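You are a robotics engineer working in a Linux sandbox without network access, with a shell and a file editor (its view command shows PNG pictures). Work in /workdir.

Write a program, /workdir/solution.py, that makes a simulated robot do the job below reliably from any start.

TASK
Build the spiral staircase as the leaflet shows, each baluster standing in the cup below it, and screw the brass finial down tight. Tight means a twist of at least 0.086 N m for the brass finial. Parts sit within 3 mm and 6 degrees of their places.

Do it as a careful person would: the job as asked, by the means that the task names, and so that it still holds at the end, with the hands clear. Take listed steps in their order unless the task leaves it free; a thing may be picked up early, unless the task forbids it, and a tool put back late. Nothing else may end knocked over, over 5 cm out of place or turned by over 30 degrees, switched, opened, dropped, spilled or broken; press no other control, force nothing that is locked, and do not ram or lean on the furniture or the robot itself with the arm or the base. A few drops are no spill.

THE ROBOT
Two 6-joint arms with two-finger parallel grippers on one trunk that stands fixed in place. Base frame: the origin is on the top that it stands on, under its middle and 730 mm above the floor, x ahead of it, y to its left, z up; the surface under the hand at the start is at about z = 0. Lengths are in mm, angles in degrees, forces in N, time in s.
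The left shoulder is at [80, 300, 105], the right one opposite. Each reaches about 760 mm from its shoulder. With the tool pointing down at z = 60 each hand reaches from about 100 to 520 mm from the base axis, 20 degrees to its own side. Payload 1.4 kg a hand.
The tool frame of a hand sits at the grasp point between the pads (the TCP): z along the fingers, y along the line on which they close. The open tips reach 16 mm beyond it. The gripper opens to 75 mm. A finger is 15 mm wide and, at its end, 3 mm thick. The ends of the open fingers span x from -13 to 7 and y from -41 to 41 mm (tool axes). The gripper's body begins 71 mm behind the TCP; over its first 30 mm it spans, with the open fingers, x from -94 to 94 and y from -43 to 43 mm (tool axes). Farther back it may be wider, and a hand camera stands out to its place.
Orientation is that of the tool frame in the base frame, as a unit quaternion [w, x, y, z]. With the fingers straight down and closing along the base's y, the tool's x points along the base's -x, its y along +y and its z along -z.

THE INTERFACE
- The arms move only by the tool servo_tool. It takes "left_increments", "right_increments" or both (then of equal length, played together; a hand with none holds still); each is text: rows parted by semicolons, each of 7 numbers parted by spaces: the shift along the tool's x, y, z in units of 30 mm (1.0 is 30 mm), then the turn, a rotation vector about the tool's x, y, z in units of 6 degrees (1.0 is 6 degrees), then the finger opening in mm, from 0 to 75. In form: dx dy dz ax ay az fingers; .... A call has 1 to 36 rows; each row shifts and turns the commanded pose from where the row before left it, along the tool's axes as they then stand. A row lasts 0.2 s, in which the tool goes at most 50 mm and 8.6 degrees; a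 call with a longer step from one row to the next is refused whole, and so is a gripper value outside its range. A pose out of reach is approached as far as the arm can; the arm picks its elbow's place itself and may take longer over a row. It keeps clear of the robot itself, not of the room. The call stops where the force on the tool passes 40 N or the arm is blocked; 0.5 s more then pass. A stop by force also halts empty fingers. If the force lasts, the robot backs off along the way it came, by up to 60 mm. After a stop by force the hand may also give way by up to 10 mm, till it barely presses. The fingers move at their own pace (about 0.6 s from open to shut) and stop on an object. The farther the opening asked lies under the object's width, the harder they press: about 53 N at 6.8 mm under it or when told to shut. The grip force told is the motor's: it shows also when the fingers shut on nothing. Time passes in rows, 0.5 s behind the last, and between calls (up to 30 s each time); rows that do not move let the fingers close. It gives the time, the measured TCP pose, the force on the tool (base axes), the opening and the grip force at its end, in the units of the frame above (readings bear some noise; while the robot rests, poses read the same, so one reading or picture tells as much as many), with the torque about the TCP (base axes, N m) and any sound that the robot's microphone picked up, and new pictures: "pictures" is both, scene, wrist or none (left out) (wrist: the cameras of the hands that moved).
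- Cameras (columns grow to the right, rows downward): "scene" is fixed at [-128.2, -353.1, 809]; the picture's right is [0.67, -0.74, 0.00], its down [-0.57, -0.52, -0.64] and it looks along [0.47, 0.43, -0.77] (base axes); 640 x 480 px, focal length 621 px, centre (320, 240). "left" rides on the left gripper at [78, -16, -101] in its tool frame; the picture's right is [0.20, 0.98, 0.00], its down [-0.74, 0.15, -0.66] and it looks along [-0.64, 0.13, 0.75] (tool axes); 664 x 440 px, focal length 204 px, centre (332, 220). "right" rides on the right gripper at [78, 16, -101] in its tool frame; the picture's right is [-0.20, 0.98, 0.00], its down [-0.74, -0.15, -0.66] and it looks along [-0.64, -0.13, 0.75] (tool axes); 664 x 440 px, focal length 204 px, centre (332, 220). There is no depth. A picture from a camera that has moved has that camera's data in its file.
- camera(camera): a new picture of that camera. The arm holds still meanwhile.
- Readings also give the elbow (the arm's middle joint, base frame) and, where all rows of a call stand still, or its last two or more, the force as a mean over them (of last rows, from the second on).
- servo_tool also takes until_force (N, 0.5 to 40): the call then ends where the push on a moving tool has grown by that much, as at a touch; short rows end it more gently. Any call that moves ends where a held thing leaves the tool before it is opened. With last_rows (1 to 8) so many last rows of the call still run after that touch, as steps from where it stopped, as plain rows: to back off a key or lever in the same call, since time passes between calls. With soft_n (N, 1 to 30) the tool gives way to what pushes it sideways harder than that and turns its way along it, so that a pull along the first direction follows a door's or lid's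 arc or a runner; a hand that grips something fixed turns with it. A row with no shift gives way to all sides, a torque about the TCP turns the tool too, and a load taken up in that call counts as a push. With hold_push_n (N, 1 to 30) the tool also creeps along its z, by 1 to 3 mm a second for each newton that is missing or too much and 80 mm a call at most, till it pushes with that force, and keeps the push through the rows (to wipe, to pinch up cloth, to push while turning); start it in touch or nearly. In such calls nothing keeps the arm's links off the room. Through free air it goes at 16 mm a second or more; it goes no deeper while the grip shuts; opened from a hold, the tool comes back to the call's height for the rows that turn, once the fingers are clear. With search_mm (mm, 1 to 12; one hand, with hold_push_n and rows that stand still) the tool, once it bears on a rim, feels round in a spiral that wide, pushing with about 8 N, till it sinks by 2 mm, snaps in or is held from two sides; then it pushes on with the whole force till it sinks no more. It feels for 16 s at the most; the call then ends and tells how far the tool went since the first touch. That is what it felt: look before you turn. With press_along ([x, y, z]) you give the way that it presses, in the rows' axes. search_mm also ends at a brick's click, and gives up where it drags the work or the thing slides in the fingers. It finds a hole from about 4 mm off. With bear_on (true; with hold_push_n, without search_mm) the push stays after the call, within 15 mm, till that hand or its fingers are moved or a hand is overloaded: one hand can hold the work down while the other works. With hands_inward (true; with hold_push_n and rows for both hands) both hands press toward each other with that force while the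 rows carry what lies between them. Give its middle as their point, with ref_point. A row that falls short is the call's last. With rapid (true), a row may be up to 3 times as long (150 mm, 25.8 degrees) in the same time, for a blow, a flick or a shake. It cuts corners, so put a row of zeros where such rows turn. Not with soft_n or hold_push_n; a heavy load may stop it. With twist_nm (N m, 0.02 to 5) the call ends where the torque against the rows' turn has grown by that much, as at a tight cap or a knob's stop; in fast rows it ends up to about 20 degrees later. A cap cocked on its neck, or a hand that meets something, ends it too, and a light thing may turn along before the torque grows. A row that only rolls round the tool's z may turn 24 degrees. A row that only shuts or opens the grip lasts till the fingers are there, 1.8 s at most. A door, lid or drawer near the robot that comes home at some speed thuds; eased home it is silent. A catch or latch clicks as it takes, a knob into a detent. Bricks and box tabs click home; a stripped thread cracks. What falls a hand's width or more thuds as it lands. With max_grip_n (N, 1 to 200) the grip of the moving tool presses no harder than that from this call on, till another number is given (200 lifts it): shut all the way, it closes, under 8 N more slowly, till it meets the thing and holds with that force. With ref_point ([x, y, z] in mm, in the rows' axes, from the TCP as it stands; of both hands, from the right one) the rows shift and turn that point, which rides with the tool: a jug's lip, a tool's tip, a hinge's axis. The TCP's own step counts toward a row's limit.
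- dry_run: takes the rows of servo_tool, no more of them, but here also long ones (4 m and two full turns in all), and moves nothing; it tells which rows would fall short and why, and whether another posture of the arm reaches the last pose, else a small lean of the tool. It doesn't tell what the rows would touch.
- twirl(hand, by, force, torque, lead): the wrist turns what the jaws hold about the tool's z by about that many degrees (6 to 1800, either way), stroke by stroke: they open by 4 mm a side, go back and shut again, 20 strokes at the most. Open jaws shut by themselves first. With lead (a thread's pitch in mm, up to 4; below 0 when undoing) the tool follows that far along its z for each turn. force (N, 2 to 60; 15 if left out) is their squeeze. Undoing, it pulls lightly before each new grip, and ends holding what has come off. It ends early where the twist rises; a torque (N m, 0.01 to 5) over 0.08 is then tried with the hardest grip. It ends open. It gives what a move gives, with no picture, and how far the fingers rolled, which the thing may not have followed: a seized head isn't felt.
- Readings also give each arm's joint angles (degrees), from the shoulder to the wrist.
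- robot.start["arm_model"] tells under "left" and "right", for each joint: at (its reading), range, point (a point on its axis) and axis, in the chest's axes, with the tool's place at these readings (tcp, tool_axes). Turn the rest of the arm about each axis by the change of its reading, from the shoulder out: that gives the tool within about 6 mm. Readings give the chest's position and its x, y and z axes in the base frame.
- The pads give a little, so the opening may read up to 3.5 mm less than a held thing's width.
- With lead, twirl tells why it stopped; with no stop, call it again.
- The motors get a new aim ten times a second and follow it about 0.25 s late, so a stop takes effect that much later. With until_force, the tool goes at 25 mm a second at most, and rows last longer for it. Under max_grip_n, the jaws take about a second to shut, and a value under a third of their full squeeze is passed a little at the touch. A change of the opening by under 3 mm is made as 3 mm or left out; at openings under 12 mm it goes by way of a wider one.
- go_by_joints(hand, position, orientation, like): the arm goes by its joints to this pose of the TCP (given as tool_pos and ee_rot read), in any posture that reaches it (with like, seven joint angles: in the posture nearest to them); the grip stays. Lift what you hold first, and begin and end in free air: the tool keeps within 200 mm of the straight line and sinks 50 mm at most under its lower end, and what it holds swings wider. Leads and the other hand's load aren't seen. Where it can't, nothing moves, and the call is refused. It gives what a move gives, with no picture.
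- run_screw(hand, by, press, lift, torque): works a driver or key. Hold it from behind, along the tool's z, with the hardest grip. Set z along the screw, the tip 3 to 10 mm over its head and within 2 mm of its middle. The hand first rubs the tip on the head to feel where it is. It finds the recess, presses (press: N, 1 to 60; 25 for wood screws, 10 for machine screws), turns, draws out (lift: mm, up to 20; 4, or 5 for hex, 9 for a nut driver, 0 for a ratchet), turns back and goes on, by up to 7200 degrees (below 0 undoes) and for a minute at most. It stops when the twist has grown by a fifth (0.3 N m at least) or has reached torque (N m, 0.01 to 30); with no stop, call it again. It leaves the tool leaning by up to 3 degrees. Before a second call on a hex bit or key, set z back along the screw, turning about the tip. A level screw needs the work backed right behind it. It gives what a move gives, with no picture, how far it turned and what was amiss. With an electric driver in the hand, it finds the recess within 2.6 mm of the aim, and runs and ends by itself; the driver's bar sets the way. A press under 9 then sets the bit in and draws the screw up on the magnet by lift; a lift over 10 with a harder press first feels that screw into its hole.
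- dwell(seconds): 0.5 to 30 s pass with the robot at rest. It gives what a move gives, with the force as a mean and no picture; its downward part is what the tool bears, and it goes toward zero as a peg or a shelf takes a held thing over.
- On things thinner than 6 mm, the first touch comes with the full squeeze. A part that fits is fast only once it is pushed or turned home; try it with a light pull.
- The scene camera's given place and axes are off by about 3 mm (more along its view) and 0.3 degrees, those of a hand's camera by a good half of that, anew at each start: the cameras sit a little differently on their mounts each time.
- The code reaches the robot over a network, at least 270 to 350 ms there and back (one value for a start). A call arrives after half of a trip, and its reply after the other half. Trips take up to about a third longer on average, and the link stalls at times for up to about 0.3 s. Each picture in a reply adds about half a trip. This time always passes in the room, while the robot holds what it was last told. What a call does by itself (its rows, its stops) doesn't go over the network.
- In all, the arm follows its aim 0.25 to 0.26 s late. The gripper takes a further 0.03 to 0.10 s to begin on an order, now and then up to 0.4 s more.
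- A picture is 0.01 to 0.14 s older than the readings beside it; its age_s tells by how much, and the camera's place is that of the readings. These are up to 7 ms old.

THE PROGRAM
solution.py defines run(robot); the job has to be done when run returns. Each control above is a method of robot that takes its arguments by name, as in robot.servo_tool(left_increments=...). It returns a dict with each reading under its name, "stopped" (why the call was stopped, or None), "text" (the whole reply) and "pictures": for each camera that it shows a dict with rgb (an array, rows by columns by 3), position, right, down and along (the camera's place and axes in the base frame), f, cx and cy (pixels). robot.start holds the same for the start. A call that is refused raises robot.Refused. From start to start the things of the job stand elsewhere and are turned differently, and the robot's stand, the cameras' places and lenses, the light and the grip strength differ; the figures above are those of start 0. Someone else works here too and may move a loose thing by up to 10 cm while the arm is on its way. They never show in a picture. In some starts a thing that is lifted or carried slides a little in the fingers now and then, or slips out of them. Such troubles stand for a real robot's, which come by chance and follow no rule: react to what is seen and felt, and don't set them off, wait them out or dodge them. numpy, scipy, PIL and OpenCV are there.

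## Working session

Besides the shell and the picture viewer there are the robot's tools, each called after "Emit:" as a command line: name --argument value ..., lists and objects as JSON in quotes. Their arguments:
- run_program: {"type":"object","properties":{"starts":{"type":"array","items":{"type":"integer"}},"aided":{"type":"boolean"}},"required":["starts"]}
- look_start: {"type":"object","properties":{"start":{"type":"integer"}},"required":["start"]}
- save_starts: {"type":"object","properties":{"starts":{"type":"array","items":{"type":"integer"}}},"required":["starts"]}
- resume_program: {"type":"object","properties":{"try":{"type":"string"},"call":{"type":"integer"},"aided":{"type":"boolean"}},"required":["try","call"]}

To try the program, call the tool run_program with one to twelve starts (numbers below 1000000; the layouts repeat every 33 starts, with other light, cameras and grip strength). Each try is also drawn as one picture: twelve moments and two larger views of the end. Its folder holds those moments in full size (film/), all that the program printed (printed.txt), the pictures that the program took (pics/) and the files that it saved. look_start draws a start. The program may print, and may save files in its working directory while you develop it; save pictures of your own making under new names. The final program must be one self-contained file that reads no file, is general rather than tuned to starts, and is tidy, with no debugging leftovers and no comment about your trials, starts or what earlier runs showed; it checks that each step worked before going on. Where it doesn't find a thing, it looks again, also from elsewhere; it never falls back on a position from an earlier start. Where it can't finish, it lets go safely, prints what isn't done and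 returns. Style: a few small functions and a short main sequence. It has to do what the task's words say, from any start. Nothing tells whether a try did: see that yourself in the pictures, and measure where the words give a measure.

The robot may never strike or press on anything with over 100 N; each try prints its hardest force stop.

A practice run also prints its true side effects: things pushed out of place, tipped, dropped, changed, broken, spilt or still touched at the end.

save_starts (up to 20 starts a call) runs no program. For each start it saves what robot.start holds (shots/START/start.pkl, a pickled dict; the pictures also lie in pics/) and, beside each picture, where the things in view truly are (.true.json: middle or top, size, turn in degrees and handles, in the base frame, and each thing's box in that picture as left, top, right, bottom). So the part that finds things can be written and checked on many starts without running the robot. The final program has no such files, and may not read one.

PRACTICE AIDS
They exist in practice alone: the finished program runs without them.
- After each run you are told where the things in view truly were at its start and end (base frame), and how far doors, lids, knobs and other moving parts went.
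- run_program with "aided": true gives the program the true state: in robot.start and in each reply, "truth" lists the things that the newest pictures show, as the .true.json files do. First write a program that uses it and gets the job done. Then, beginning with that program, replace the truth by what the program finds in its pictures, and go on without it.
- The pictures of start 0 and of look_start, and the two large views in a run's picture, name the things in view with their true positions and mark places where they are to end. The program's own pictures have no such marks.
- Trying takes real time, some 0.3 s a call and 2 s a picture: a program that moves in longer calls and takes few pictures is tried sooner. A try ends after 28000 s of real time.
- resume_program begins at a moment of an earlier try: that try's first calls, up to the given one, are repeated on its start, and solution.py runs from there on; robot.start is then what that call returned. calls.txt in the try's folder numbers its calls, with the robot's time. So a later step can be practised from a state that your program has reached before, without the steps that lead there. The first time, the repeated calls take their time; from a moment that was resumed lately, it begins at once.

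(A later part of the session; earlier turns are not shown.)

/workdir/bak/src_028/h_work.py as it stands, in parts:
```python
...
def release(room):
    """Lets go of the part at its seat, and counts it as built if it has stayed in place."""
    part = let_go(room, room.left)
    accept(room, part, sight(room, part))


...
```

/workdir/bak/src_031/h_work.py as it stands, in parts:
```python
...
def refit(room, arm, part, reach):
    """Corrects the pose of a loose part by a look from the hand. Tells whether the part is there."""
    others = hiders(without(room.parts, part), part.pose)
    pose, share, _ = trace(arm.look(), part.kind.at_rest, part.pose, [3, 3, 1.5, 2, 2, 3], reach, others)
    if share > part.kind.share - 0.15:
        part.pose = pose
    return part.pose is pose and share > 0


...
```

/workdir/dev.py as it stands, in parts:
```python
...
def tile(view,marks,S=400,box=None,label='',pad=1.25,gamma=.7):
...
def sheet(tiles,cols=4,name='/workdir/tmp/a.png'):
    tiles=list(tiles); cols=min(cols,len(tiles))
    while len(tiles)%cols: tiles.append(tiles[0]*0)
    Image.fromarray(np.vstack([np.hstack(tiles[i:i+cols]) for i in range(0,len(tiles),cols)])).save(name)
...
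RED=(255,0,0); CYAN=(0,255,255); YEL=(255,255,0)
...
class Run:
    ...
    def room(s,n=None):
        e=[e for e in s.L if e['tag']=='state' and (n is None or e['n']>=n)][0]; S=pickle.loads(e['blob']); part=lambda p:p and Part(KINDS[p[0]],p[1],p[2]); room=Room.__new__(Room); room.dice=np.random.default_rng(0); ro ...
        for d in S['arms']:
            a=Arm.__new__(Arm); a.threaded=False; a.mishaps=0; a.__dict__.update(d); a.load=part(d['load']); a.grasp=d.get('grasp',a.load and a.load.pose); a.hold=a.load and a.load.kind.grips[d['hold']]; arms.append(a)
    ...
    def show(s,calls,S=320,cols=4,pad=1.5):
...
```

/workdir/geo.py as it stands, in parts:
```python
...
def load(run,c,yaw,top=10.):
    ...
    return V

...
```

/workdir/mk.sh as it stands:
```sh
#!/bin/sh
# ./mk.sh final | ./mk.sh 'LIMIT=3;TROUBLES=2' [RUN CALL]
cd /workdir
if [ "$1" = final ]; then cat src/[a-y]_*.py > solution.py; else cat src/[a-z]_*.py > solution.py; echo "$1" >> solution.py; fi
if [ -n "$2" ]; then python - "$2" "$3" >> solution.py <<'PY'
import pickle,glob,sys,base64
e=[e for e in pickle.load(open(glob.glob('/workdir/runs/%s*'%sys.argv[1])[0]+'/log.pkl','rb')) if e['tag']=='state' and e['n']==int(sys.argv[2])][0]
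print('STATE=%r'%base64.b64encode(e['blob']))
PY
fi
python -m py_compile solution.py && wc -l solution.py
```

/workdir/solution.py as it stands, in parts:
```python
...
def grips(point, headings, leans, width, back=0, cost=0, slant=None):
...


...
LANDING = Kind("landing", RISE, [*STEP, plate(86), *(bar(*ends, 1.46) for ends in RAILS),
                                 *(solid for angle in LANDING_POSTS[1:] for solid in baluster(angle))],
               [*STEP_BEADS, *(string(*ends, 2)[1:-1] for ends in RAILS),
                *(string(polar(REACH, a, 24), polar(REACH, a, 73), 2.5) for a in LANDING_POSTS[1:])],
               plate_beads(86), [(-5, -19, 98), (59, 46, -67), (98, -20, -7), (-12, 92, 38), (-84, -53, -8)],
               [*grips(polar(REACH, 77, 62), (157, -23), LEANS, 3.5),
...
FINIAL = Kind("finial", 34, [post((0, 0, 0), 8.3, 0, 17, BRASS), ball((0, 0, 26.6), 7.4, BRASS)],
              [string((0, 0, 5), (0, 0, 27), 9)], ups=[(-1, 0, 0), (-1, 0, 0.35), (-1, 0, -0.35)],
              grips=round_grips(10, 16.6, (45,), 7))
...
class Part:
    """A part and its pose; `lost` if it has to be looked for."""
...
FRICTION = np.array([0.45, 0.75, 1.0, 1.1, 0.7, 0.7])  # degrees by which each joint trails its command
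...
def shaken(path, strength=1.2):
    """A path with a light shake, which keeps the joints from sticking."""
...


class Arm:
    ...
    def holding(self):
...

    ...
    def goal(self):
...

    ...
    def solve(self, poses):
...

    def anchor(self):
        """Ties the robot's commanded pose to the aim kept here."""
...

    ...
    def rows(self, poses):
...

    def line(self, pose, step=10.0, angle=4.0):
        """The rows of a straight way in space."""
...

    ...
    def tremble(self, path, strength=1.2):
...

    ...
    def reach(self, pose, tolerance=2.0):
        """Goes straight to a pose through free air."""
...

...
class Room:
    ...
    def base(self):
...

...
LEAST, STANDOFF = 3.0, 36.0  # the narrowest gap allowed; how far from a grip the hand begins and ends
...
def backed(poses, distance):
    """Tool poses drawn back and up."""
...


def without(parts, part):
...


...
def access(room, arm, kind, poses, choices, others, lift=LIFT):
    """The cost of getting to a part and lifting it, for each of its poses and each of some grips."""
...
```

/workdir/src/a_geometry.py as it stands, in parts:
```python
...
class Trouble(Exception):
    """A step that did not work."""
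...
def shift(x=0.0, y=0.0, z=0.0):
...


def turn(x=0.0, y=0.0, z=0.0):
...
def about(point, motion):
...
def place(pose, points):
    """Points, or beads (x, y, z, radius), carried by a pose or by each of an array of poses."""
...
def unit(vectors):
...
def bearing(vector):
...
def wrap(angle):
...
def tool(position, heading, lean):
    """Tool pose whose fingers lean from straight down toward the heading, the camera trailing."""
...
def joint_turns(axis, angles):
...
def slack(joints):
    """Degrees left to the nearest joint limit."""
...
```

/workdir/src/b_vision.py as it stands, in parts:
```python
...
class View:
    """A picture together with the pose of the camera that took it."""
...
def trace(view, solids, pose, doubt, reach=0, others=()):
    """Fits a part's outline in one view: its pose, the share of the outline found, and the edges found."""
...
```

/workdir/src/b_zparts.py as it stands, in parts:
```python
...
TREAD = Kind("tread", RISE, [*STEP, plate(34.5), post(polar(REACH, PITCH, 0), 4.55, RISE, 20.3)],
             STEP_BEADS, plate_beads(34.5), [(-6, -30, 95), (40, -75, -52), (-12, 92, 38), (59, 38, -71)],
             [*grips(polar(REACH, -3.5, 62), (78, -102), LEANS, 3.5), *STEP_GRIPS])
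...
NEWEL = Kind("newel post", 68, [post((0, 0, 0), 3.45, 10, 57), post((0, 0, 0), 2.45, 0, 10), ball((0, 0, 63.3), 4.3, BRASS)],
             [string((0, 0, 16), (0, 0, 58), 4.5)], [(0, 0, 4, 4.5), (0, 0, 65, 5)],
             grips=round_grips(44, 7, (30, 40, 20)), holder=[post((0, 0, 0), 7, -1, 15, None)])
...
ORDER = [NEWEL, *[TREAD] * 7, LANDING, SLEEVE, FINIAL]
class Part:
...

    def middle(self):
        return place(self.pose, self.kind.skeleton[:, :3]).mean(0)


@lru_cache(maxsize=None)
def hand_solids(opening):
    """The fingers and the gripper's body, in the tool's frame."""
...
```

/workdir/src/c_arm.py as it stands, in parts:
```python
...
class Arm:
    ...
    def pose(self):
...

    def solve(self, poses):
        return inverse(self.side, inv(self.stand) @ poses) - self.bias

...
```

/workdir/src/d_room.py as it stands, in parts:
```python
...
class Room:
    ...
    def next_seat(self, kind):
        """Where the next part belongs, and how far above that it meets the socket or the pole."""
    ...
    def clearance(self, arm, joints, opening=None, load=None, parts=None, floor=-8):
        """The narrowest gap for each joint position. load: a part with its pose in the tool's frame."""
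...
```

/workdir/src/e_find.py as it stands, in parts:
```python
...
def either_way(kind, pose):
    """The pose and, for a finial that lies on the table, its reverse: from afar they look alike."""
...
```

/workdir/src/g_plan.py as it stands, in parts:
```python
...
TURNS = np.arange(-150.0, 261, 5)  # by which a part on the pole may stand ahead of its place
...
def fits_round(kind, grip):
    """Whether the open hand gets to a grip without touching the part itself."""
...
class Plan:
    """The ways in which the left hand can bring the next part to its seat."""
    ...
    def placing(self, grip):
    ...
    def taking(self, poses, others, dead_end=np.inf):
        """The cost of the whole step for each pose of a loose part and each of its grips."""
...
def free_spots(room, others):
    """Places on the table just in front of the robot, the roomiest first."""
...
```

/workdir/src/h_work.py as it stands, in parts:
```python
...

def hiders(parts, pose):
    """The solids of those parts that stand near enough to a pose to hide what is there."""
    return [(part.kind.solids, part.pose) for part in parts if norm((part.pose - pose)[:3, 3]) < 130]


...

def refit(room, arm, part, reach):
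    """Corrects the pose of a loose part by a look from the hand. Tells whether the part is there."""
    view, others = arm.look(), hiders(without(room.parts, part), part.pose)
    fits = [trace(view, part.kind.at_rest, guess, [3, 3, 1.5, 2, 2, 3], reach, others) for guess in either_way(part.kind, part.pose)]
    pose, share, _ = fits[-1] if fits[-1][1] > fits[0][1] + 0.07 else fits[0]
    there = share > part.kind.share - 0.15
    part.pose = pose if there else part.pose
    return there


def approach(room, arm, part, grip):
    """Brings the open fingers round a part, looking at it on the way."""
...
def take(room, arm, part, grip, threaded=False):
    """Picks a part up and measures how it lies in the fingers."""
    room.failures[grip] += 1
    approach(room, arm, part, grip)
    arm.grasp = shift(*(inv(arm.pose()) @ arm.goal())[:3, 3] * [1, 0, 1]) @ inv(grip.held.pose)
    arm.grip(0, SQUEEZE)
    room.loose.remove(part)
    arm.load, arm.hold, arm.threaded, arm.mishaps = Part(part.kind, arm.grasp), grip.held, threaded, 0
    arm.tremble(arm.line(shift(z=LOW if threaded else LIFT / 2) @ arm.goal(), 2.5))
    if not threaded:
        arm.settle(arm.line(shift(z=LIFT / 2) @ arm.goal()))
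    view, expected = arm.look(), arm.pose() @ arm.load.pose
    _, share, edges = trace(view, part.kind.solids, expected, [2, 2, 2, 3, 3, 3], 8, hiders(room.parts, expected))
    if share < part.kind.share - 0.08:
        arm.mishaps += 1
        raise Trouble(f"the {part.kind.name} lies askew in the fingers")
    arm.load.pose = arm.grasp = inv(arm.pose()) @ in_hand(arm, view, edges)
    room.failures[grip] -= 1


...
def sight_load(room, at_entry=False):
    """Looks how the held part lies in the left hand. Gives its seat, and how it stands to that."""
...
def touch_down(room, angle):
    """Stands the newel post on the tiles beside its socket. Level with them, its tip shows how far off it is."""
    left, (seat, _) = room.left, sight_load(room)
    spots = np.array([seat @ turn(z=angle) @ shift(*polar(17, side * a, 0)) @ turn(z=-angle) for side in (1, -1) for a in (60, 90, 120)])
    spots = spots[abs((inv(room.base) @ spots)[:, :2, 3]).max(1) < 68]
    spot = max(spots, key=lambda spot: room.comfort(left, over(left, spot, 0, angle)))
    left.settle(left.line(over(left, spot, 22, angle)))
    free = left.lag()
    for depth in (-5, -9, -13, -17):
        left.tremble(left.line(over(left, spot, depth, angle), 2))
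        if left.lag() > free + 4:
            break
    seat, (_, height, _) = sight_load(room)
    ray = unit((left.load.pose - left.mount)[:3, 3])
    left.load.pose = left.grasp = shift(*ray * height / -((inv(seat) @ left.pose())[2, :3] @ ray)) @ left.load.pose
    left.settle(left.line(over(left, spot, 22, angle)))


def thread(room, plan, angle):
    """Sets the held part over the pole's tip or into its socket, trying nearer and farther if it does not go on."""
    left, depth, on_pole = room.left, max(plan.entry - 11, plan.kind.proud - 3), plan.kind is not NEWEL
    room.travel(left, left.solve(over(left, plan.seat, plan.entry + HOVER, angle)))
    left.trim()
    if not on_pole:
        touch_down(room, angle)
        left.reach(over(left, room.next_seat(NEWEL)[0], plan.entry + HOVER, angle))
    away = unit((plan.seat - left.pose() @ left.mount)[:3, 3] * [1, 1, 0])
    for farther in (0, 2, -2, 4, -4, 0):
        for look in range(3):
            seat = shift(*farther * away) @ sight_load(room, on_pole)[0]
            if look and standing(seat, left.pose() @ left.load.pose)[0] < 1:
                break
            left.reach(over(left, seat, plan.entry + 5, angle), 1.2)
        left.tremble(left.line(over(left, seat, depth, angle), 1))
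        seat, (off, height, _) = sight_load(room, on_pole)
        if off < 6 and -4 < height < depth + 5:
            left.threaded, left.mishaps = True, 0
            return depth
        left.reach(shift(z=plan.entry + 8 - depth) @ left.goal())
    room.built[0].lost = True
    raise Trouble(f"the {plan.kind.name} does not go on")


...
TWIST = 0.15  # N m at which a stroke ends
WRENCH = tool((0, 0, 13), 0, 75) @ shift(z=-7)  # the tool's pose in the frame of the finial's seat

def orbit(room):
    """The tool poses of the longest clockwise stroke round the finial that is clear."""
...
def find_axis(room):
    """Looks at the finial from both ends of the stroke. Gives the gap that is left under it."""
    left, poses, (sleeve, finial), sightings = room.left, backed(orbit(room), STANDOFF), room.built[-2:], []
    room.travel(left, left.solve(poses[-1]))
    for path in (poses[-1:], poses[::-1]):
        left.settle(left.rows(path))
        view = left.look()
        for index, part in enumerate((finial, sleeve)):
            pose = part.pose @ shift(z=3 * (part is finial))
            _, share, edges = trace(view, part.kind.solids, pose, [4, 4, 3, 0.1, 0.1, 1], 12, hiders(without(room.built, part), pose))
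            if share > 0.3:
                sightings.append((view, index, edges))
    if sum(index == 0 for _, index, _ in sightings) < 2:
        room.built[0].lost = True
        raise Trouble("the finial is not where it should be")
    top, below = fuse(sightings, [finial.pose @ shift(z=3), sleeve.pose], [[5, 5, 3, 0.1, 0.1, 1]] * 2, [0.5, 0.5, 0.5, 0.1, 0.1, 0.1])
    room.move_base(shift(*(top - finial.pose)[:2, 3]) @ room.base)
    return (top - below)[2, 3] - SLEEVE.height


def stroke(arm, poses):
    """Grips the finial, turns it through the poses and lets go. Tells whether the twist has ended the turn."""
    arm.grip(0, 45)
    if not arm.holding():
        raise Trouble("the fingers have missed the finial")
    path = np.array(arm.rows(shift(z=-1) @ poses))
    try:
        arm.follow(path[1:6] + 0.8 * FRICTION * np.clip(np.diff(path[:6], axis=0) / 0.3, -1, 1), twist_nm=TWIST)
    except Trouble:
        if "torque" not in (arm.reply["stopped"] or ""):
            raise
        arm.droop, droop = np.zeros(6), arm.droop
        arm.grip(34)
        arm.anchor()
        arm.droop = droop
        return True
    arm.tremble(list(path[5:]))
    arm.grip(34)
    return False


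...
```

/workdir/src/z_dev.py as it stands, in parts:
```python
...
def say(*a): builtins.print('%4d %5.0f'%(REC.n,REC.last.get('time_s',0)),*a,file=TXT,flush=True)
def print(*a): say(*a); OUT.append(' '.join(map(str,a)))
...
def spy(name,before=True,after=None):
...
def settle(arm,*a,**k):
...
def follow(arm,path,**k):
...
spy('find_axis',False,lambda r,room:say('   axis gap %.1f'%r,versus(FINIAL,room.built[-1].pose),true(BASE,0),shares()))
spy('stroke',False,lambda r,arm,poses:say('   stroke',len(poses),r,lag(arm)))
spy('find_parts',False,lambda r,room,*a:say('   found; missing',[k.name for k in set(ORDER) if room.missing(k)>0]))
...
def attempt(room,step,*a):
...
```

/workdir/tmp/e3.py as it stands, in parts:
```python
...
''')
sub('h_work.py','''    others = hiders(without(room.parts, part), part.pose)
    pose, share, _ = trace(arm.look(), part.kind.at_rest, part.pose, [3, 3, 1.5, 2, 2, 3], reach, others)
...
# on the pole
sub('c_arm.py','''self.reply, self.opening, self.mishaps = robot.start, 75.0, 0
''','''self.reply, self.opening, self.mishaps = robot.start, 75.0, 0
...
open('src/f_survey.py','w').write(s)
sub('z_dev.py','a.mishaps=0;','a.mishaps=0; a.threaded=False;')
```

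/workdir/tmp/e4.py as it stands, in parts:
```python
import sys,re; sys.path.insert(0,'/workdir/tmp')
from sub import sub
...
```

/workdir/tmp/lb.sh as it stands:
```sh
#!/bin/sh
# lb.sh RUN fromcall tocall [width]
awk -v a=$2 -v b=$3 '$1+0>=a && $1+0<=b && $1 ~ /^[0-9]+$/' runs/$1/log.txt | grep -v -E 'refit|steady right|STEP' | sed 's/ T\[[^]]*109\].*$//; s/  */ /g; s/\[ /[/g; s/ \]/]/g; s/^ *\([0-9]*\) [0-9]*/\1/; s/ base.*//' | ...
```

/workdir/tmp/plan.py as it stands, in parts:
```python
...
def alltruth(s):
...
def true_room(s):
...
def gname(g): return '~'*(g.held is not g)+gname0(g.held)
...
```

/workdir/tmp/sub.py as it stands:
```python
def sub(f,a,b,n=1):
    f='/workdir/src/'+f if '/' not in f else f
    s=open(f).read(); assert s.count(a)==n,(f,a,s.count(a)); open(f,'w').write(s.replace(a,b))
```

```bash
cd /workdir; cat > tmp/e5.py <<'E'
import sys,re; sys.path.insert(0,'/workdir/tmp')
from sub import sub
sub('h_work.py','tool((0, 0, 13), 0, 75)','tool((0, 0, 13), 0, 56)')
s=open('src/h_work.py').read(); a=s.index('def stroke(')
s=s[:a]+'''def stroke(arm, poses, squeeze=45, twist=TWIST):
    """Grips the finial, turns it through the poses and lets go. Tells whether the twist has ended the turn."""
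    arm.grip(0, squeeze)
    if not arm.holding():
        raise Trouble("the fingers have missed the finial")
    path = np.array(arm.rows(shift(z=-1) @ poses))
    try:
        arm.follow((path[1:] + 0.8 * FRICTION * np.clip(np.diff(path, axis=0) / 0.3, -1, 1))[:7], twist_nm=twist)
    except Trouble:
        if "torque" not in (arm.reply["stopped"] or ""):
            raise
        arm.droop, droop = np.zeros(6), arm.droop
        arm.grip(34)
        arm.anchor()
        arm.droop = droop
        return True
    arm.follow(shaken([*path[7:], path[-1], path[-1]]))
    arm.grip(34)
    return False


def tighten(room):
    """Screws the finial down until two strokes in a row end at the twist, with no gap left under it."""
    left, stops = room.left, 0
    for _ in range(16):
        gap = find_axis(room)
        if stops >= 2 and gap < 2.5:
            return
        poses, stops = orbit(room), 0
        left.reach(poses[0])
        for _ in range(5):
            stops = stops + 1 if stroke(left, poses) else 0
            here = np.argmin(norm(left.solve(poses) - left.aim, axis=1))
            left.settle(left.rows(poses[here::-1]))
            if stops >= 2:
                break
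        left.settle(left.line(backed(poses[0], STANDOFF)))
    raise Trouble("the finial does not get tight")


def ease(room):
    """Undoes the finial a little."""
    find_axis(room)
    poses = orbit(room)[:12][::-1]
    room.left.settle(room.left.rows(backed(poses[::-1], STANDOFF)))
    room.left.reach(poses[0])
    stroke(room.left, poses, 200, 1)
    room.left.settle(room.left.line(backed(room.left.goal(), STANDOFF)))


def untwist(room):
    """Turns the landing, and by their balusters the treads, back against the way in which the finial drags them."""
    left, landing, others = room.left, Part(LANDING, room.built[-3].pose), without(room.built, room.built[-3])
    costs = access(room, left, LANDING, landing.pose @ joint_turns(2, [-5, 5]), LANDING.grips, others, 0).sum(0)
    if costs.min() == np.inf:
        raise Trouble("the landing is out of reach")
    grip = LANDING.grips[costs.argmin()]
    approach(room, left, landing, grip)
    left.grip(0, 15)
    left.tremble(left.line(about(room.base[:3, 3], turn(z=8)) @ left.goal(), 1.5))
    left.grip(grip.opening)
    left.settle(left.line(backed(left.goal(), STANDOFF)))
    refit(room, left, landing, 5)


'''
s=s.replace('''    left, poses, (sleeve, finial), sightings = room.left, backed(orbit(room), STANDOFF), room.built[-2:], []
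''','''    left, poses, (sleeve, finial), sightings = room.left, backed(orbit(room), STANDOFF), room.built[-2:], []
    left.hold = FINIAL.grips[0]
    left.grip(34)
''')
open('src/h_work.py','w').write(s)
sub('h_work.py','''    others = hiders(without(room.parts, part), part.pose)
''' if False else '''def hiders(parts, pose):
    """The solids of those parts that stand near enough to a pose to hide what is there."""
    return [(part.kind.solids, part.pose) for part in parts if norm((part.pose - pose)[:3, 3]) < 130]''','''def hiders(parts, pose):
    """The solids of those parts that stand near enough to a pose to hide what is there."""
    return [(part.kind.solids, part.pose) for part in parts if 0 < norm((part.pose - pose)[:3, 3]) < 130]''')
sub('h_work.py','''Part(LANDING, room.built[-3].pose), without(room.built, room.built[-3])''','''room.built[-3], without(room.built, room.built[-3])''')
sub('h_work.py','0 < norm((part.pose - pose)','norm((part.pose - pose)')
sub('z_dev.py',"lambda r,arm,poses:say('   stroke'","lambda r,arm,poses,*a:say('   stroke'")
E
python tmp/e5.py; cat >> src/z_dev.py <<'E'
def stack(tag):
    T=sorted([t for t in REC.truth if t['centre'][2]>45],key=lambda t:t['centre'][2]); b=[t for t in T if 'base' in t['name']]
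    if b: say('   STACK',tag,b[0]['centre'][:2],b[0]['yaw'],*('%s%d:%d/%d'%(t['name'].split()[-1][0],t['centre'][2],wrap(t['yaw']-b[0]['yaw']+75-30*round((t['centre'][2]-50)/17)) if 'stair' in t['name'] else t['yaw'],t['tilt']) for t in T if t is not b[0]))
for _n in ('find_axis','untwist'): spy(_n,False,lambda r,*a,_n=_n:stack(_n))
E
cat > exp34.py <<'E'
_build=build
def build(room):
    _build(room)
    for step in (ease,untwist,tighten,untwist,tighten): say('EXP',step.__name__); attempt(room,step)
E
./mk.sh 'LIMIT=99;TROUBLES=4' 029_start26 574; cat exp34.py >> solution.py; python -m py_compile solution.py; grep -n 'def joint_turns' -A8 src/a_geometry.py
```

```text
1918 solution.py
96:def joint_turns(axis, angles):
97-    a, b = (axis + 1) % 3, (axis + 2) % 3
98-    poses = np.zeros(np.shape(angles) + (4, 4)) + np.eye(4)
99-    cos, sin = np.cos(np.radians(angles)), np.sin(np.radians(angles))
100-    poses[..., a, a], poses[..., a, b], poses[..., b, a], poses[..., b, b] = cos, -sin, sin, cos
101-    return poses
102-
103-
104-def links(side, joints):
```

Emit:
resume_program --try "029_start26" --call 574 --aided true

```text
start 26: the program ran to its end; ended at 1839 s after 110 calls; force stops 0; side effects: none; picture: runs/034_start26/film.png
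truly, at the start (base frame, mm): tiled stair base middle [304.0, 113.0, 109.0], turned -167.0 degrees; stair tread middle [220.0, -32.0, 42.0], turned -90.0 degrees; stair tread middle [153.0, -132.0, 36.0], turned 105.0 degrees; stair tread middle [102.0, 5.0, 35.0], turned 130.0 degrees; stair tread middle [303.0, -116.0, 42.0], turned -99.0 degrees; stair tread middle [404.0, -32.0, 42.0], turned -90.0 degrees; stair tread middle [424.0, -140.0, 41.0], turned 13.0 degrees; stair tread middle [399.0, 297.0, 35.0], turned -104.0 degrees; stair landing middle [66.0, 143.0, 33.0], turned 88.0 degrees; pole sleeve middle [192.0, 120.0, 33.0], turned -90.0 degrees; newel post middle [192.0, 70.0, 39.0], turned -90.0 degrees; brass finial middle [221.0, 364.0, 9.0], turned 67.0 degrees; glazed side panel middle [383.0, -294.0, 45.0], turned -90.0 degrees; glazed side panel middle [421.0, -294.0, 45.0], turned -90.0 degrees; glazed roof panel middle [302.0, -282.0, 9.0], turned -90.0 degrees; staircase leaflet middle [570.0, 193.0, 133.0], turned -91.0 degrees
truly, at the end (base frame, mm): tiled stair base middle [304.0, 113.0, 109.0], turned -167.0 degrees; stair tread middle [310.0, 82.0, 134.0], turned -91.0 degrees; stair tread middle [324.0, 89.0, 152.0], turned -61.0 degrees; stair tread middle [294.0, 84.0, 117.0], turned -121.0 degrees; stair tread middle [284.0, 136.0, 50.0], turned 118.0 degrees; stair tread middle [275.0, 122.0, 67.0], turned 149.0 degrees; stair landing middle [341.0, 115.0, 169.0], turned -31.0 degrees; pole sleeve middle [304.0, 113.0, 179.0], turned -100.0 degrees; newel post middle [310.0, 174.0, 48.0], turned -79.0 degrees; brass finial middle [130.0, 203.0, 9.0], turned -54.0 degrees; glazed roof panel middle [210.0, -282.0, 9.0],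 turned -90.0 degrees; cactus house footing middle [270.0, -490.0, 56.0], turned -90.0 degrees; glazed roof panel middle [302.0, -282.0, 9.0], turned -90.0 degrees; glazed side panel middle [383.0, -294.0, 45.0], turned -90.0 degrees; glazed side panel middle [421.0, -294.0, 45.0], turned -90.0 degrees; crested ridge middle [395.0, -490.0, 21.0], turned -90.0 degrees
built 10 real 298 troubles 4 ['Trouble: neither hand can get at a finial.']
```

```bash
cd /workdir; grep -v -E 'steady|sight|axis gap|STEP' runs/034_start26/log.txt | sed 's/  */ /g; s/\[ /[/g; s/ \]/]/g' | awk '/stroke/{printf "%s%s ", $4, substr($5,1,1); next} {print}' | cut -c1-200 | tail -n +10; grep 'axis gap' runs/034_start26/log.txt | awk '{printf "%s:%s ",$1,$5}'
```

```text
 628 1690 !! servo_tool None {'heard': 'thud'}
 630 1694 Trouble: the finial is not where it should be.
 632 1697 search finial [308.9 116. 227.5]
 651 1750 found; missing ['finial']
 651 1750 found; missing ['finial']
 670 1807 found; missing []
 670 1807 found; missing []
 670 1807 take left finial@[125. 193. 8.] b0/60 False
 674 1816 refit True finial [134.2 205.1 5.3] y-157 T[129 203 9] y-32 t93 lag[0.4 -0.4 -0.4] Lf0.64 Lf0.00 Lf0.74 Lf0.52
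 676 1821 refit True finial [134.4 205.2 4.1] y-151 T[129 203 9] y-32 t93 lag[-0.9 2. -0.6] Lf0.83 Lf0.49
 678 1827 !! servo_tool None {'left hand out of reach, approached as far as the arm can': "row 3 (row 3: the arm would meet the robot's body; short by 3.0 mm and 2.0 degrees)"}
 678 1827 Trouble: the left arm was stopped: out of reach.
 680 1829 restage (finial@[123. 193. 6.])
 682 1837 Trouble: neither hand can get at a finial.
```

```bash
cd /workdir; tmp/lb.sh 034_start26 594 631 150; python - <<'E'
import sys; sys.path.insert(0,'/workdir')
from dev import *
R=Run('034_start26'); ns=[n[0] for n in R.V if 596<n[0]<632]; print(ns)
for n in ns:
    T=[t for t in R.V[n,'left']['truth'] if 'finial' in t['name']]; print(n,[(t['centre'],t['tilt']) for t in T],end=';')
R.show(ns[-9:-1],300,4,1.1)
E
```

```text
595 took hand[6.5 0.4 2.3][-1.3 -3. 0.1] w16.6 Lf0.76
595 thread -90.0
600 sight [-0.6 -1.3 22.3] a-90.2 hand[6.5 0.1 2.4][0.1 -4.7 -0.] w16.6 lag[0.2 0.2 -1.] Lf0.67 Ls0.89
603 sight [0.3 -1.1 17.8] a-89.8 hand[6.3 -0.1 2.8][-0.5 -4. 0.1] w16.6 lag[-0.6 -0.1 0.4] Lf0.82 Ls0.93
605 sight [-1. -0.7 17.1] a-90.4 hand[6.3 -0.1 2.7][-0.4 -4.3 0.] w16.6 lag[-0.1 -0.3 -0.5] Lf0.68 Ls0.81
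608 sight [-0.4 -1.2 14.6] a-90.3 hand[6.2 -0. 2.9][-0.4 -3.9 0.1] w16.6 lag[1.2 -0.9 10.6] Lf0.69 Ls0.95
610 sight [0.2 0.2 21.] a-90.1 hand[6.3 0.3 2.6][0.3 -4.2 0.1] w16.6 lag[-1.2 -0.5 1.] Lf0.80 Ls0.93
613 sight [-0.3 -3.9 17.2] a-90.0 hand[6.2 -0.3 2.9][-0.9 -4.5 0.] w16.6 lag[0.5 -0.7 -0.4] Lf0.70 Ls0.84
617 sight [-0.4 -2. 16.3] a-90.1 hand[6.2 0.2 2.9][0.1 -5.5 0.] w16.6 lag[-0.1 -0.4 -1.1] Lf0.72 Ls0.91
619 sight [-1.1 -3.9 14.3] a-90.6 hand[6.4 -0.6 2.7][-1.1 -6.3 -0.2] w16.6 lag[1.1 -0.9 11.6] Lf0.77 Ls0.98
621 sight [0.7 -2. 18.8] a-90.5 hand[6.1 0. 2.9][-0.1 -4.1 0.] w16.6 lag[-0.6 -0.5 -0.7] Lf0.82 Ls0.93
623 sight [-2.5 2.3 16.] a-89.8 hand[6.1 0. 3.][-0.3 -3.9 0.] w16.6 lag[-0.8 -0. -0.1] Lf0.85 Ls0.95
625 sight [0. 1.6 17.4] a-90.1 hand[6.3 -0.2 2.8][-0.6 -5.3 -0.] w16.6 lag[-0.3 -0.3 -1.] Lf0.82 Ls0.95
627 sight [-0. 0. 6.5] a-89.6 hand[8.9 0.1 5.1][-0.4 -5.8 0.3] w16.6 lag[-0.8 0.1 0.2] Lf0.71 Ls0.85
628 !! servo_tool None {'heard': 'thud'}
630 Trouble: the finial is not where it should be.
630 steady left
631 steady right
[600, 603, 605, 608, 610, 613, 617, 619, 621, 623, 625, 627, 630]
600 [([300.0, 115.0, 243.0], 2)];603 [([300.0, 117.0, 238.0], 3)];605 [([299.0, 117.0, 237.0], 2)];608 [([300.0, 117.0, 235.0], 3)];610 [([299.0, 118.0, 241.0], 2)];613 [([300.0, 115.0, 236.0], 2)];617 [([299.0, 116.0, 236.0], 2)];619 [([301.0, 115.0, 235.0], 2)];621 [([300.0, 117.0, 238.0], 3)];623 [([296.0, 120.0, 236.0], 2)];625 [([298.0, 120.0, 236.0], 2)];627 [([297.0, 121.0, 224.0], 3)];630 [([129.0, 203.0, 9.0], 93)];
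```

View /workdir/tmp/a.png

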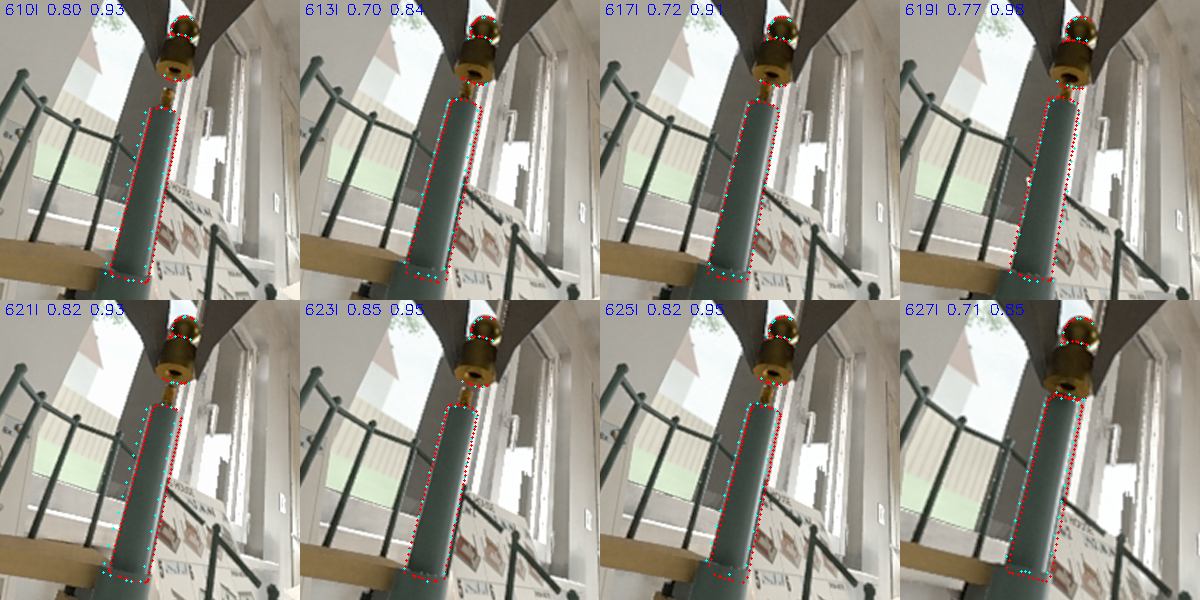

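```bash
cd /workdir; cat > tmp/e6.py <<'E'
import sys,re; sys.path.insert(0,'/workdir/tmp')
from sub import sub
sub('b_zparts.py','''    def middle(self):
        return place(self.pose, self.kind.skeleton[:, :3]).mean(0)
''','''    def middle(self):
        return place(self.pose, self.kind.skeleton[:, :3]).mean(0)

    def lying(self):
        return self.kind.round and abs(self.pose[2, 2]) < 0.7
''')
sub('c_arm.py','''    def solve(self, poses):''','''    def tips(self, pose):
        """How high the fingertips are at a tool pose."""
        return place(pose, hand_solids(self.opening)[0].corners)[:, 2].min()

    def solve(self, poses):''')
sub('h_work.py','''    fits = [trace(view, part.kind.at_rest, guess, [3, 3, 1.5, 2, 2, 3], reach, others) for guess in either_way(part.kind, part.pose)]
''','''    doubt = [3, 3, 0.2 if part.lying() else 1.5, 2, 2, 3]
    fits = [trace(view, part.kind.at_rest, guess, doubt, reach, others) for guess in either_way(part.kind, part.pose)]
''')
sub('h_work.py','''def refit(room''','''def sink(arm, by):
    """Corrects how far off the held part is, where it shows higher by so much than a touch tells."""
    ray = unit((arm.load.pose - arm.mount)[:3, 3])
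    slope = arm.pose()[2, :3] @ ray
    arm.load.pose = arm.grasp = shift(*-ray * by * slope / max(slope ** 2, 0.15)) @ arm.load.pose


def refit(room''')
sub('h_work.py','''    arm.grasp = shift(*(inv(arm.pose()) @ arm.goal())[:3, 3] * [1, 0, 1]) @ inv(grip.held.pose)
''','''    goal = arm.goal()
    if part.lying():  # fingertips on the table tell how deep it lies between them
        arm.tremble(arm.line(shift(z=-4 - arm.tips(goal)) @ goal, 2))
        goal = shift(z=arm.tips(arm.pose()) + part.kind.rests[1][2, 3] - part.middle()[2]) @ goal
    arm.grasp = shift(*(inv(arm.pose()) @ goal)[:3, 3] * [1, 0, 1]) @ inv(grip.held.pose)
''')
sub('h_work.py','''    room.failures[grip] -= 1
''','''    if part.lying():
        sink(arm, (arm.pose() @ arm.load.pose - expected)[2, 3])
    room.failures[grip] -= 1
''')
sub('h_work.py','''    seat, (_, height, _) = sight_load(room)
    ray = unit((left.load.pose - left.mount)[:3, 3])
    left.load.pose = left.grasp = shift(*ray * height / -((inv(seat) @ left.pose())[2, :3] @ ray)) @ left.load.pose
''','''    _, (_, height, _) = sight_load(room)
    sink(left, height)
''')
sub('h_work.py','for farther in (0, 2, -2, 4, -4, 0):','for farther in (0, 2, -2, 3.5, -3.5, 0):')
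E
python tmp/e6.py
cat > tmp/s7.py <<'E'
import sys; sys.argv=sys.argv[:1]
exec(open('tmp/plan.py').read())
print([ (s,[t['centre'][2] for t in alltruth(s) if 'finial' in t['name']]) for s in range(33)][:33:3])
for s,xy in ((6,(633,-44)),(9,(562,-184)),(11,(595,-166)),(23,(611,-92)),(32,(521,6)),(25,(530,18)),(1,(154,241)),(5,(460,690)),(27,(134,215))):
    room=true_room(s); part=min(room.loose,key=lambda p:norm(p.middle()[:2]-xy)); k=part.kind
    print(s,k.name,part.middle().round(),'yaw %.0f'%bearing(part.pose[:3,0]),'base',room.base[:2,3],'foot',room.walls[1][0][3],'kit',-room.walls[4][0][3])
    for arm in room.arms:
        T=part.pose@np.array([g.pose for g in k.grips]); P=np.array([backed(T,d) for d in (0,18,36)]+[shift(z=45)@T]); sl=(2*slack(arm.solve(P))-4).min(0)
        ok=[i for i in np.argsort(-sl) if sl[i]>-4 and fits_round(k,k.grips[i])]
        W=room.walls; res=[]
        for i in ok:
            g=k.grips[i]; c=room.clearance(arm,arm.solve(P[:,i]),opening=g.opening,parts=[]).min(); room.walls=[]; c2=room.clearance(arm,arm.solve(P[:,i]),opening=g.opening,parts=[]).min(); room.walls=W
            res.append((min(c,sl[i]),'%s j%.0f c%.0f/%.0f'%(gname(g),sl[i],c,c2)))
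        print('  ',arm.name,len(ok),[r[1] for r in sorted(res)[::-1][:4]])
E
OMP_NUM_THREADS=1 python tmp/s7.py | cut -c1-230
```

```text
[(0, [12.0]), (3, [9.0]), (6, [14.0]), (9, [9.0]), (12, [9.0]), (15, [12.0]), (18, [9.0]), (21, [9.0]), (24, [9.0]), (27, [9.0]), (30, [9.0])]
6 tread [633. -44.  39.] yaw 119 base [366. 136.] foot 525 kit -202
   left 9 ['b-140/50 j127 c-31/-30', '-102/60 j53 c-37/-37', 'b-155/50 j128 c-46/-23', 'b-155/58 j131 c-47/-43']
   right 18 ['-102/50 j139 c-22/-13', 'b-50/50 j95 c-24/-24', '-102/40 j131 c-28/12', '-102/35 j111 c-31/25']
9 tread [ 562. -184.   39.] yaw -156 base [376. 112.] foot 525.0 kit -202.0
   left 0 []
   right 10 ['e-192/60 j109 c-24/12', 'e-192/50 j135 c-31/36', 'e-192/40 j113 c-32/40', 'b-170/58 j93 c-43/-24']
11 tread [ 595. -166.   39.] yaw -126 base [398. 123.] foot 525.0 kit -202.0
   left 0 []
   right 4 ['e-192/50 j93 c-54/36', 'e-192/60 j85 c-60/12', 'e-192/40 j50 c-65/40', 'b-170/58 j48 c-100/-24']
23 tread [611. -92.  39.] yaw -1 base [405. 135.] foot 525.0 kit -202.0
   left 15 ['h15/56 j64 c-2/-2', 'h0/56 j119 c-12/-12', 'h15/62 j86 c-17/-17', 'e-12/60 j80 c-20/11']
   right 15 ['h30/56 j145 c-1/-1', 'h15/56 j131 c-11/-11', 'h30/40 j81 c-15/8', 'h30/62 j134 c-16/-16']
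32 tread [521.   6.  39.] yaw -172 base [398. 315.] foot 525.0 kit -2.0
   left 5 ['78/60 j21 c-1/40', 'e-192/40 j51 c-11/40', 'e-192/50 j92 c-17/26', 'e-192/60 j84 c-20/1']
   right 20 ['e-192/30 j78 c-8/40', 'e-192/40 j110 c-11/40', 'e-192/50 j128 c-17/36', 'e-192/60 j110 c-20/12']
25 tread [535.  40.  39.] yaw 101 base [357. 325.] foot 525.0 kit -2.0
   left 32 ['-102/20 j79 c23/40', 'e-192/30 j66 c20/40', '-102/35 j118 c17/25', '-102/40 j112 c12/12']
   right 32 ['-102/35 j103 c23/25', '-102/40 j97 c12/12', '-102/50 j84 c-13/-13', 'h-15/20 j56 c-23/8']
1 tread [154. 241.  39.] yaw 80 base [376. 416.] foot 525.0 kit 98.0
   left 28 ['h150/-0 j38 c-4/-4', 'h-210/20 j31 c-8/-8', 'h-210/-20 j38 c-11/-11', 'h165/-0 j41 c-12/-12']
   right 26 ['h30/56 j129 c-1/-1', 'h30/40 j99 c-9/-9', 'h15/56 j115 c-11/-11', 'h15/40 j114 c-13/-13']
5 landing [460. 690.  44.] yaw 16 base [400. 507.] foot 525.0 kit 198.0
   left 4 ['h30/40 j102 c9/9', 'h30/56 j125 c-4/-4', '-23/60 j53 c-4/-4', 'h30/62 j109 c-20/-20']
   right 0 []
27 finial [134. 215.   9.] yaw -81 base [360. 329.] foot 525.0 kit -2.0
   left 47 ['b-180/-135 j8 c1/1', '~b-180/-120 j18 c1/1', '~b-180/-135 j6 c0/0', '~b-180/-135 j13 c0/0']
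   right 7 ['~b0/135 j111 c-7/-7', 'b0/135 j131 c-12/-12', '~b0/135 j137 c-23/-23', '~b0/120 j60 c-25/-25']
```

```bash
cd /workdir; cat > tmp/s8.py <<'E'
import sys; sys.argv=sys.argv[:1]
exec(open('tmp/plan.py').read())
out=[]
for s,xy in ((6,(633,-44)),(9,(562,-184)),(11,(595,-166)),(23,(611,-92)),(32,(521,6)),(5,(460,690))):
    st=pickle.load(open(f'shots/{s}/start.pkl','rb')); cam='left' if s in(5,32) else 'right'
    for c in ('scene',):
        v=View(st['pictures'][c]); p=np.array([*xy,30.]); out.append(tile(v,[(p+np.array([[-130,-130,0],[130,130,0],[130,-130,100]]),None),(p[None],RED)],420,label=s,pad=1.0))
    print(s,[(t['name'][:14],[int(x) for x in t['centre']],[int(x) for x in t['size']],int(t['yaw'])) for t in alltruth(s) if 'leaflet' in t['name'] or (norm(np.array(t['centre'][:2])-xy)<230 and 'stair t' not in t['name'])])
sheet(out,3)
E
OMP_NUM_THREADS=1 python tmp/s8.py | cut -c1-520
```

```text
6 []
9 [('glazed side pa', [433, -294, 45], [140, 4, 80], -90), ('glazed side pa', [471, -294, 45], [140, 4, 80], -90)]
11 [('glazed side pa', [433, -294, 45], [140, 4, 80], -90), ('glazed side pa', [471, -294, 45], [140, 4, 80], -90)]
23 []
32 [('glazed side pa', [433, -94, 45], [140, 4, 80], -90)]
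5 [('tiled stair ba', [400, 507, 109], [156, 156, 218], -88), ('stair landing', [451, 679, 33], [77, 94, 73], 16)]
```

View /workdir/tmp/a.png

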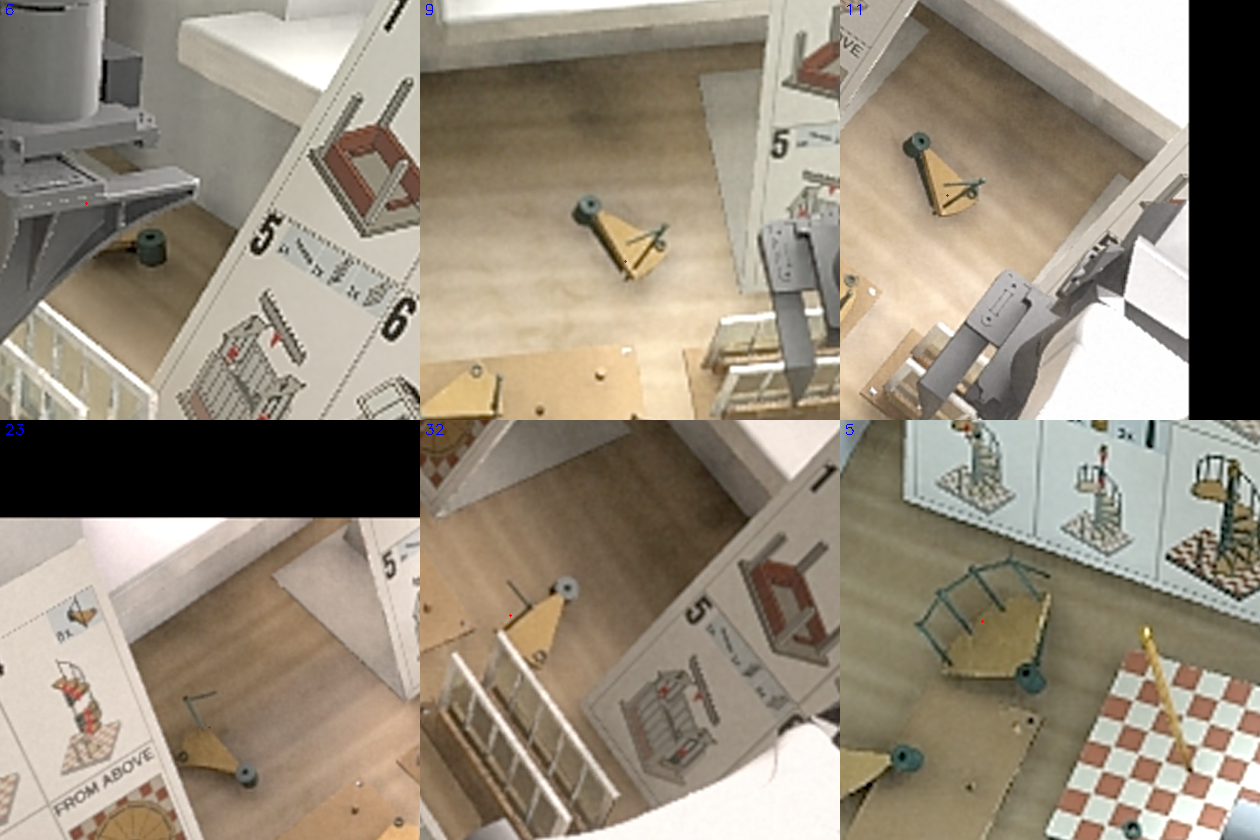

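```bash
cd /workdir; cat > tmp/s9.py <<'E'
import sys; sys.argv=sys.argv[:1]
exec(open('tmp/plan.py').read())
for s,k in ((24,4),(19,4),(27,5),(5,6)):
    room=true_room(s); room.loose=[p for p in room.loose if p.kind not in (TREAD,NEWEL)]
    for kind in ORDER[:1+k]: room.built.append(Part(kind,room.next_seat(kind)[0]))
    plan=Plan(room,TREAD,room.parts); print(s,room.base[:2,3],'seat yaw %.0f'%bearing(plan.seat[:3,0]),[(gname(g),round(plan.placing(g))) for g in plan.grips if plan.placing(g)<np.inf])
    rest=shift(*-place(TREAD.rests[1],TREAD.skeleton[:,:3]).mean(0)[:2])@TREAD.rests[1]
    for spot in free_spots(room,room.parts)[:6]:
        poses=shift(*spot)@joint_turns(2,np.arange(0,360,20))@rest
        c=plan.taking(poses,room.parts).min(1); a=access(room,room.left,TREAD,poses,TREAD.grips,room.parts).min(1); b=access(room,room.right,TREAD,poses,TREAD.grips,room.parts).min(1)
        print('   ',spot[:2],''.join('G' if x<np.inf else 'l' if y<np.inf else 'r' if z<np.inf else '.' for x,y,z in zip(c,a,b)))
E
OMP_NUM_THREADS=1 python tmp/s9.py | cut -c1-260; tmp/lb.sh 029_start14 400 700 100 | grep -E 'restage|take|put_down' | head -12
```

```text
24 [354. 100.] seat yaw -44 []
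    [170. -40.] llllllllllllllllll
    [170. -80.] llllllllllllllllll
    [170.   0.] llllllllllllllllll
    [130. -80.] llllllllllllllllll
    [170.  40.] llllllllllllllllll
    [130. -40.] llllllllllllllllll
19 [408. 125.] seat yaw -36 []
    [170. -80.] llllllllllllllllll
    [130. -80.] llllllllllllllllll
    [130.  80.] llllllllllllllllll
    [130. -40.] llllllllllllllllll
    [130.  40.] llllllllllllllllll
    [ 130. -120.] llllllllllllllllll
27 [360. 329.] seat yaw -8 []
    [170. 520.] llllllllllllllllll
    [130. 520.] llllllllllllllllll
    [170. 560.] llllllllllllllllll
    [130. 560.] llllllllllllllllll
    [170. 480.] llllllllllllllllll
    [170. 120.] llllllllllllllllll
5 [400. 507.] seat yaw 17 []
    [130. 520.] llllllllllllllllll
    [130. 560.] llllllllllllllllll
    [ 130. -200.] lllrl........rllrl
    [ 130. -160.] lll.lrrrllrrllllrl
    [130. -40.] llllllllllllrlllll
    [130.  40.] llllllllllllllllll
400 take left tread@[78. 73. 4.] -102/-25
411 put_down left [77.6 72.1 2.8]
419 restage (tread@[418. -34. 8.] tread@[80. -191. 5.] tread@[77. 73. 3.])
421 take left tread@[80. -191. 5.] -102/35
435 put_down left [77.6 -207.9 2.8]
444 restage (tread@[418. -34. 8.] tread@[77. 73. 3.] tread@[80. -192. 6.])
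447 take left tread@[77. 73. 3.] -102/-25
458 put_down left [77.6 72.1 2.8]
465 restage (tread@[418. -34. 8.] tread@[80. -192. 6.] tread@[78. 74. 3.])
467 take left tread@[80. -192. 6.] -102/35
482 put_down left [77.6 -207.9 2.8]
491 restage (tread@[418. -34. 8.] tread@[78. 74. 3.] tread@[77. -205. -1.])
```

```bash
cd /workdir; cat > tmp/s10.py <<'E'
import sys; sys.argv=sys.argv[:1]
exec(open('tmp/plan.py').read())
def comps(room,P,op):
    a=room.left; q=a.solve(P).reshape(-1,6); W=room.walls; sl=(2*slack(q)-4).min()
    w=room.clearance(a,q,opening=op,parts=[]).min(); room.walls=[]; c=room.clearance(a,q,opening=op).min(); room.walls=W; return sl,w,c
for s,k in ((24,4),(19,4),(27,5),(5,6)):
    room=true_room(s); room.loose=[]
    for kind in ORDER[:1+k]: room.built.append(Part(kind,room.next_seat(kind)[0]))
    plan=Plan(room,TREAD,room.parts); print(s,room.base[:2,3],'seat yaw %.0f'%bearing(plan.seat[:3,0]),'bearing %.0f'%bearing(room.base[:3,3]-room.left.root))
    res=[]
    for g in plan.grips:
        T=plan.seat@g.pose; sl,w,c=comps(room,[backed(T,d) for d in (0,18,36)],g.opening)
        res.append((min(sl,w,c),'%s j%.0f w%.0f p%.0f%s'%(gname(g),sl,w,c,'' if fits_round(TREAD,g) else ' X')))
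    print('  ',[r[1] for r in sorted(res)[::-1][:7]])
    for i,g in enumerate(plan.grips):
        ok=TURNS[(plan.release[:,i]<np.inf)&(TURNS>=0)&(TURNS<=200)]
        if len(ok) and ok[0]<70: print('    %s:%d..%d'%(gname(g),ok[0],ok[-1]),end='')
    print('\n    remaining',TURNS[plan.remaining<np.inf])
E
OMP_NUM_THREADS=1 python tmp/s10.py | cut -c1-420
```

```text
24 [354. 100.] seat yaw -44 bearing -34
   ['h15/62 j49 w36 p6', 'h-15/62 j59 w36 p6', 'h0/62 j50 w36 p6', 'h-30/62 j69 w36 p6', 'h30/62 j55 w36 p6', '78/60 j6 w40 p10', '78/50 j6 w40 p11']
    78/50:0..0    78/60:0..0    78/-25:50..185    -102/40:50..185    -102/50:45..180    -102/60:50..180    -102/35:50..185    -102/20:65..185    b-110/58:55..185    b-95/50:35..175    b-95/58:40..175    b-80/50:20..165    b-80/58:20..160    b-65/50:5..150    b-65/58:5..150    h-180/-20:65..65    h-165/-20:50..50    h-150/-20:35..35    e-12/20:20..90
    remaining [0.]
19 [408. 125.] seat yaw -36 bearing -27
   ['h15/62 j61 w36 p6', 'h-15/62 j71 w36 p6', 'h0/62 j62 w36 p6', 'h-30/62 j74 w36 p6', 'h30/62 j68 w36 p6', 'h45/62 j80 w36 p4 X', '78/60 j1 w40 p10']
    78/-25:50..185    -102/40:50..185    -102/50:50..180    -102/60:50..180    -102/35:55..185    b-110/58:55..190    b-95/50:40..180    b-95/58:40..175    b-80/50:20..165    b-80/58:20..165    b-65/50:5..150    b-65/58:5..150    h-180/-20:65..65    h-165/-20:50..50    h-150/-20:35..35    e-12/20:20..70
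    remaining [0.]
27 [360. 329.] seat yaw -8 bearing 6
   ['78/50 j9 w40 p13', '78/60 j7 w40 p10', 'h0/62 j43 w38 p6', 'h-30/62 j57 w40 p6', 'h15/62 j40 w38 p6', 'h-15/62 j53 w40 p6', 'h30/62 j44 w40 p6']
    78/40:0..0    78/50:0..0    78/60:0..0    78/35:0..0    78/-25:55..175    -102/40:55..180    -102/50:55..175    -102/60:55..175    -102/35:55..180    -102/-25:0..0    b-110/58:65..180    b-95/50:45..175    b-95/58:45..170    b-80/50:25..160    b-80/58:30..160    b-65/50:10..150    b-65/58:10..145    h-180/-20:65..65    h-165/-20:50..50    h-150/-20:35..35    e-12/20:20..95    e-12/30:20..100
    remaining [0.]
5 [400. 507.] seat yaw 17 bearing 31
   ['h0/56 j92 w40 p6', 'h-30/62 j66 w40 p6', 'h-15/56 j103 w40 p6', 'h30/56 j93 w40 p6', 'h15/62 j75 w40 p6', 'h15/56 j89 w40 p6', 'h0/62 j79 w40 p6']
    78/60:0..0    -102/40:65..180    -102/50:60..180    -102/60:55..180    b-110/58:65..190    b-95/50:50..180    b-95/58:50..175    b-80/50:35..165    b-80/58:30..165    b-65/50:15..150    b-65/58:15..150    e-12/30:20..80    e-12/40:20..95
    remaining [0.]
```

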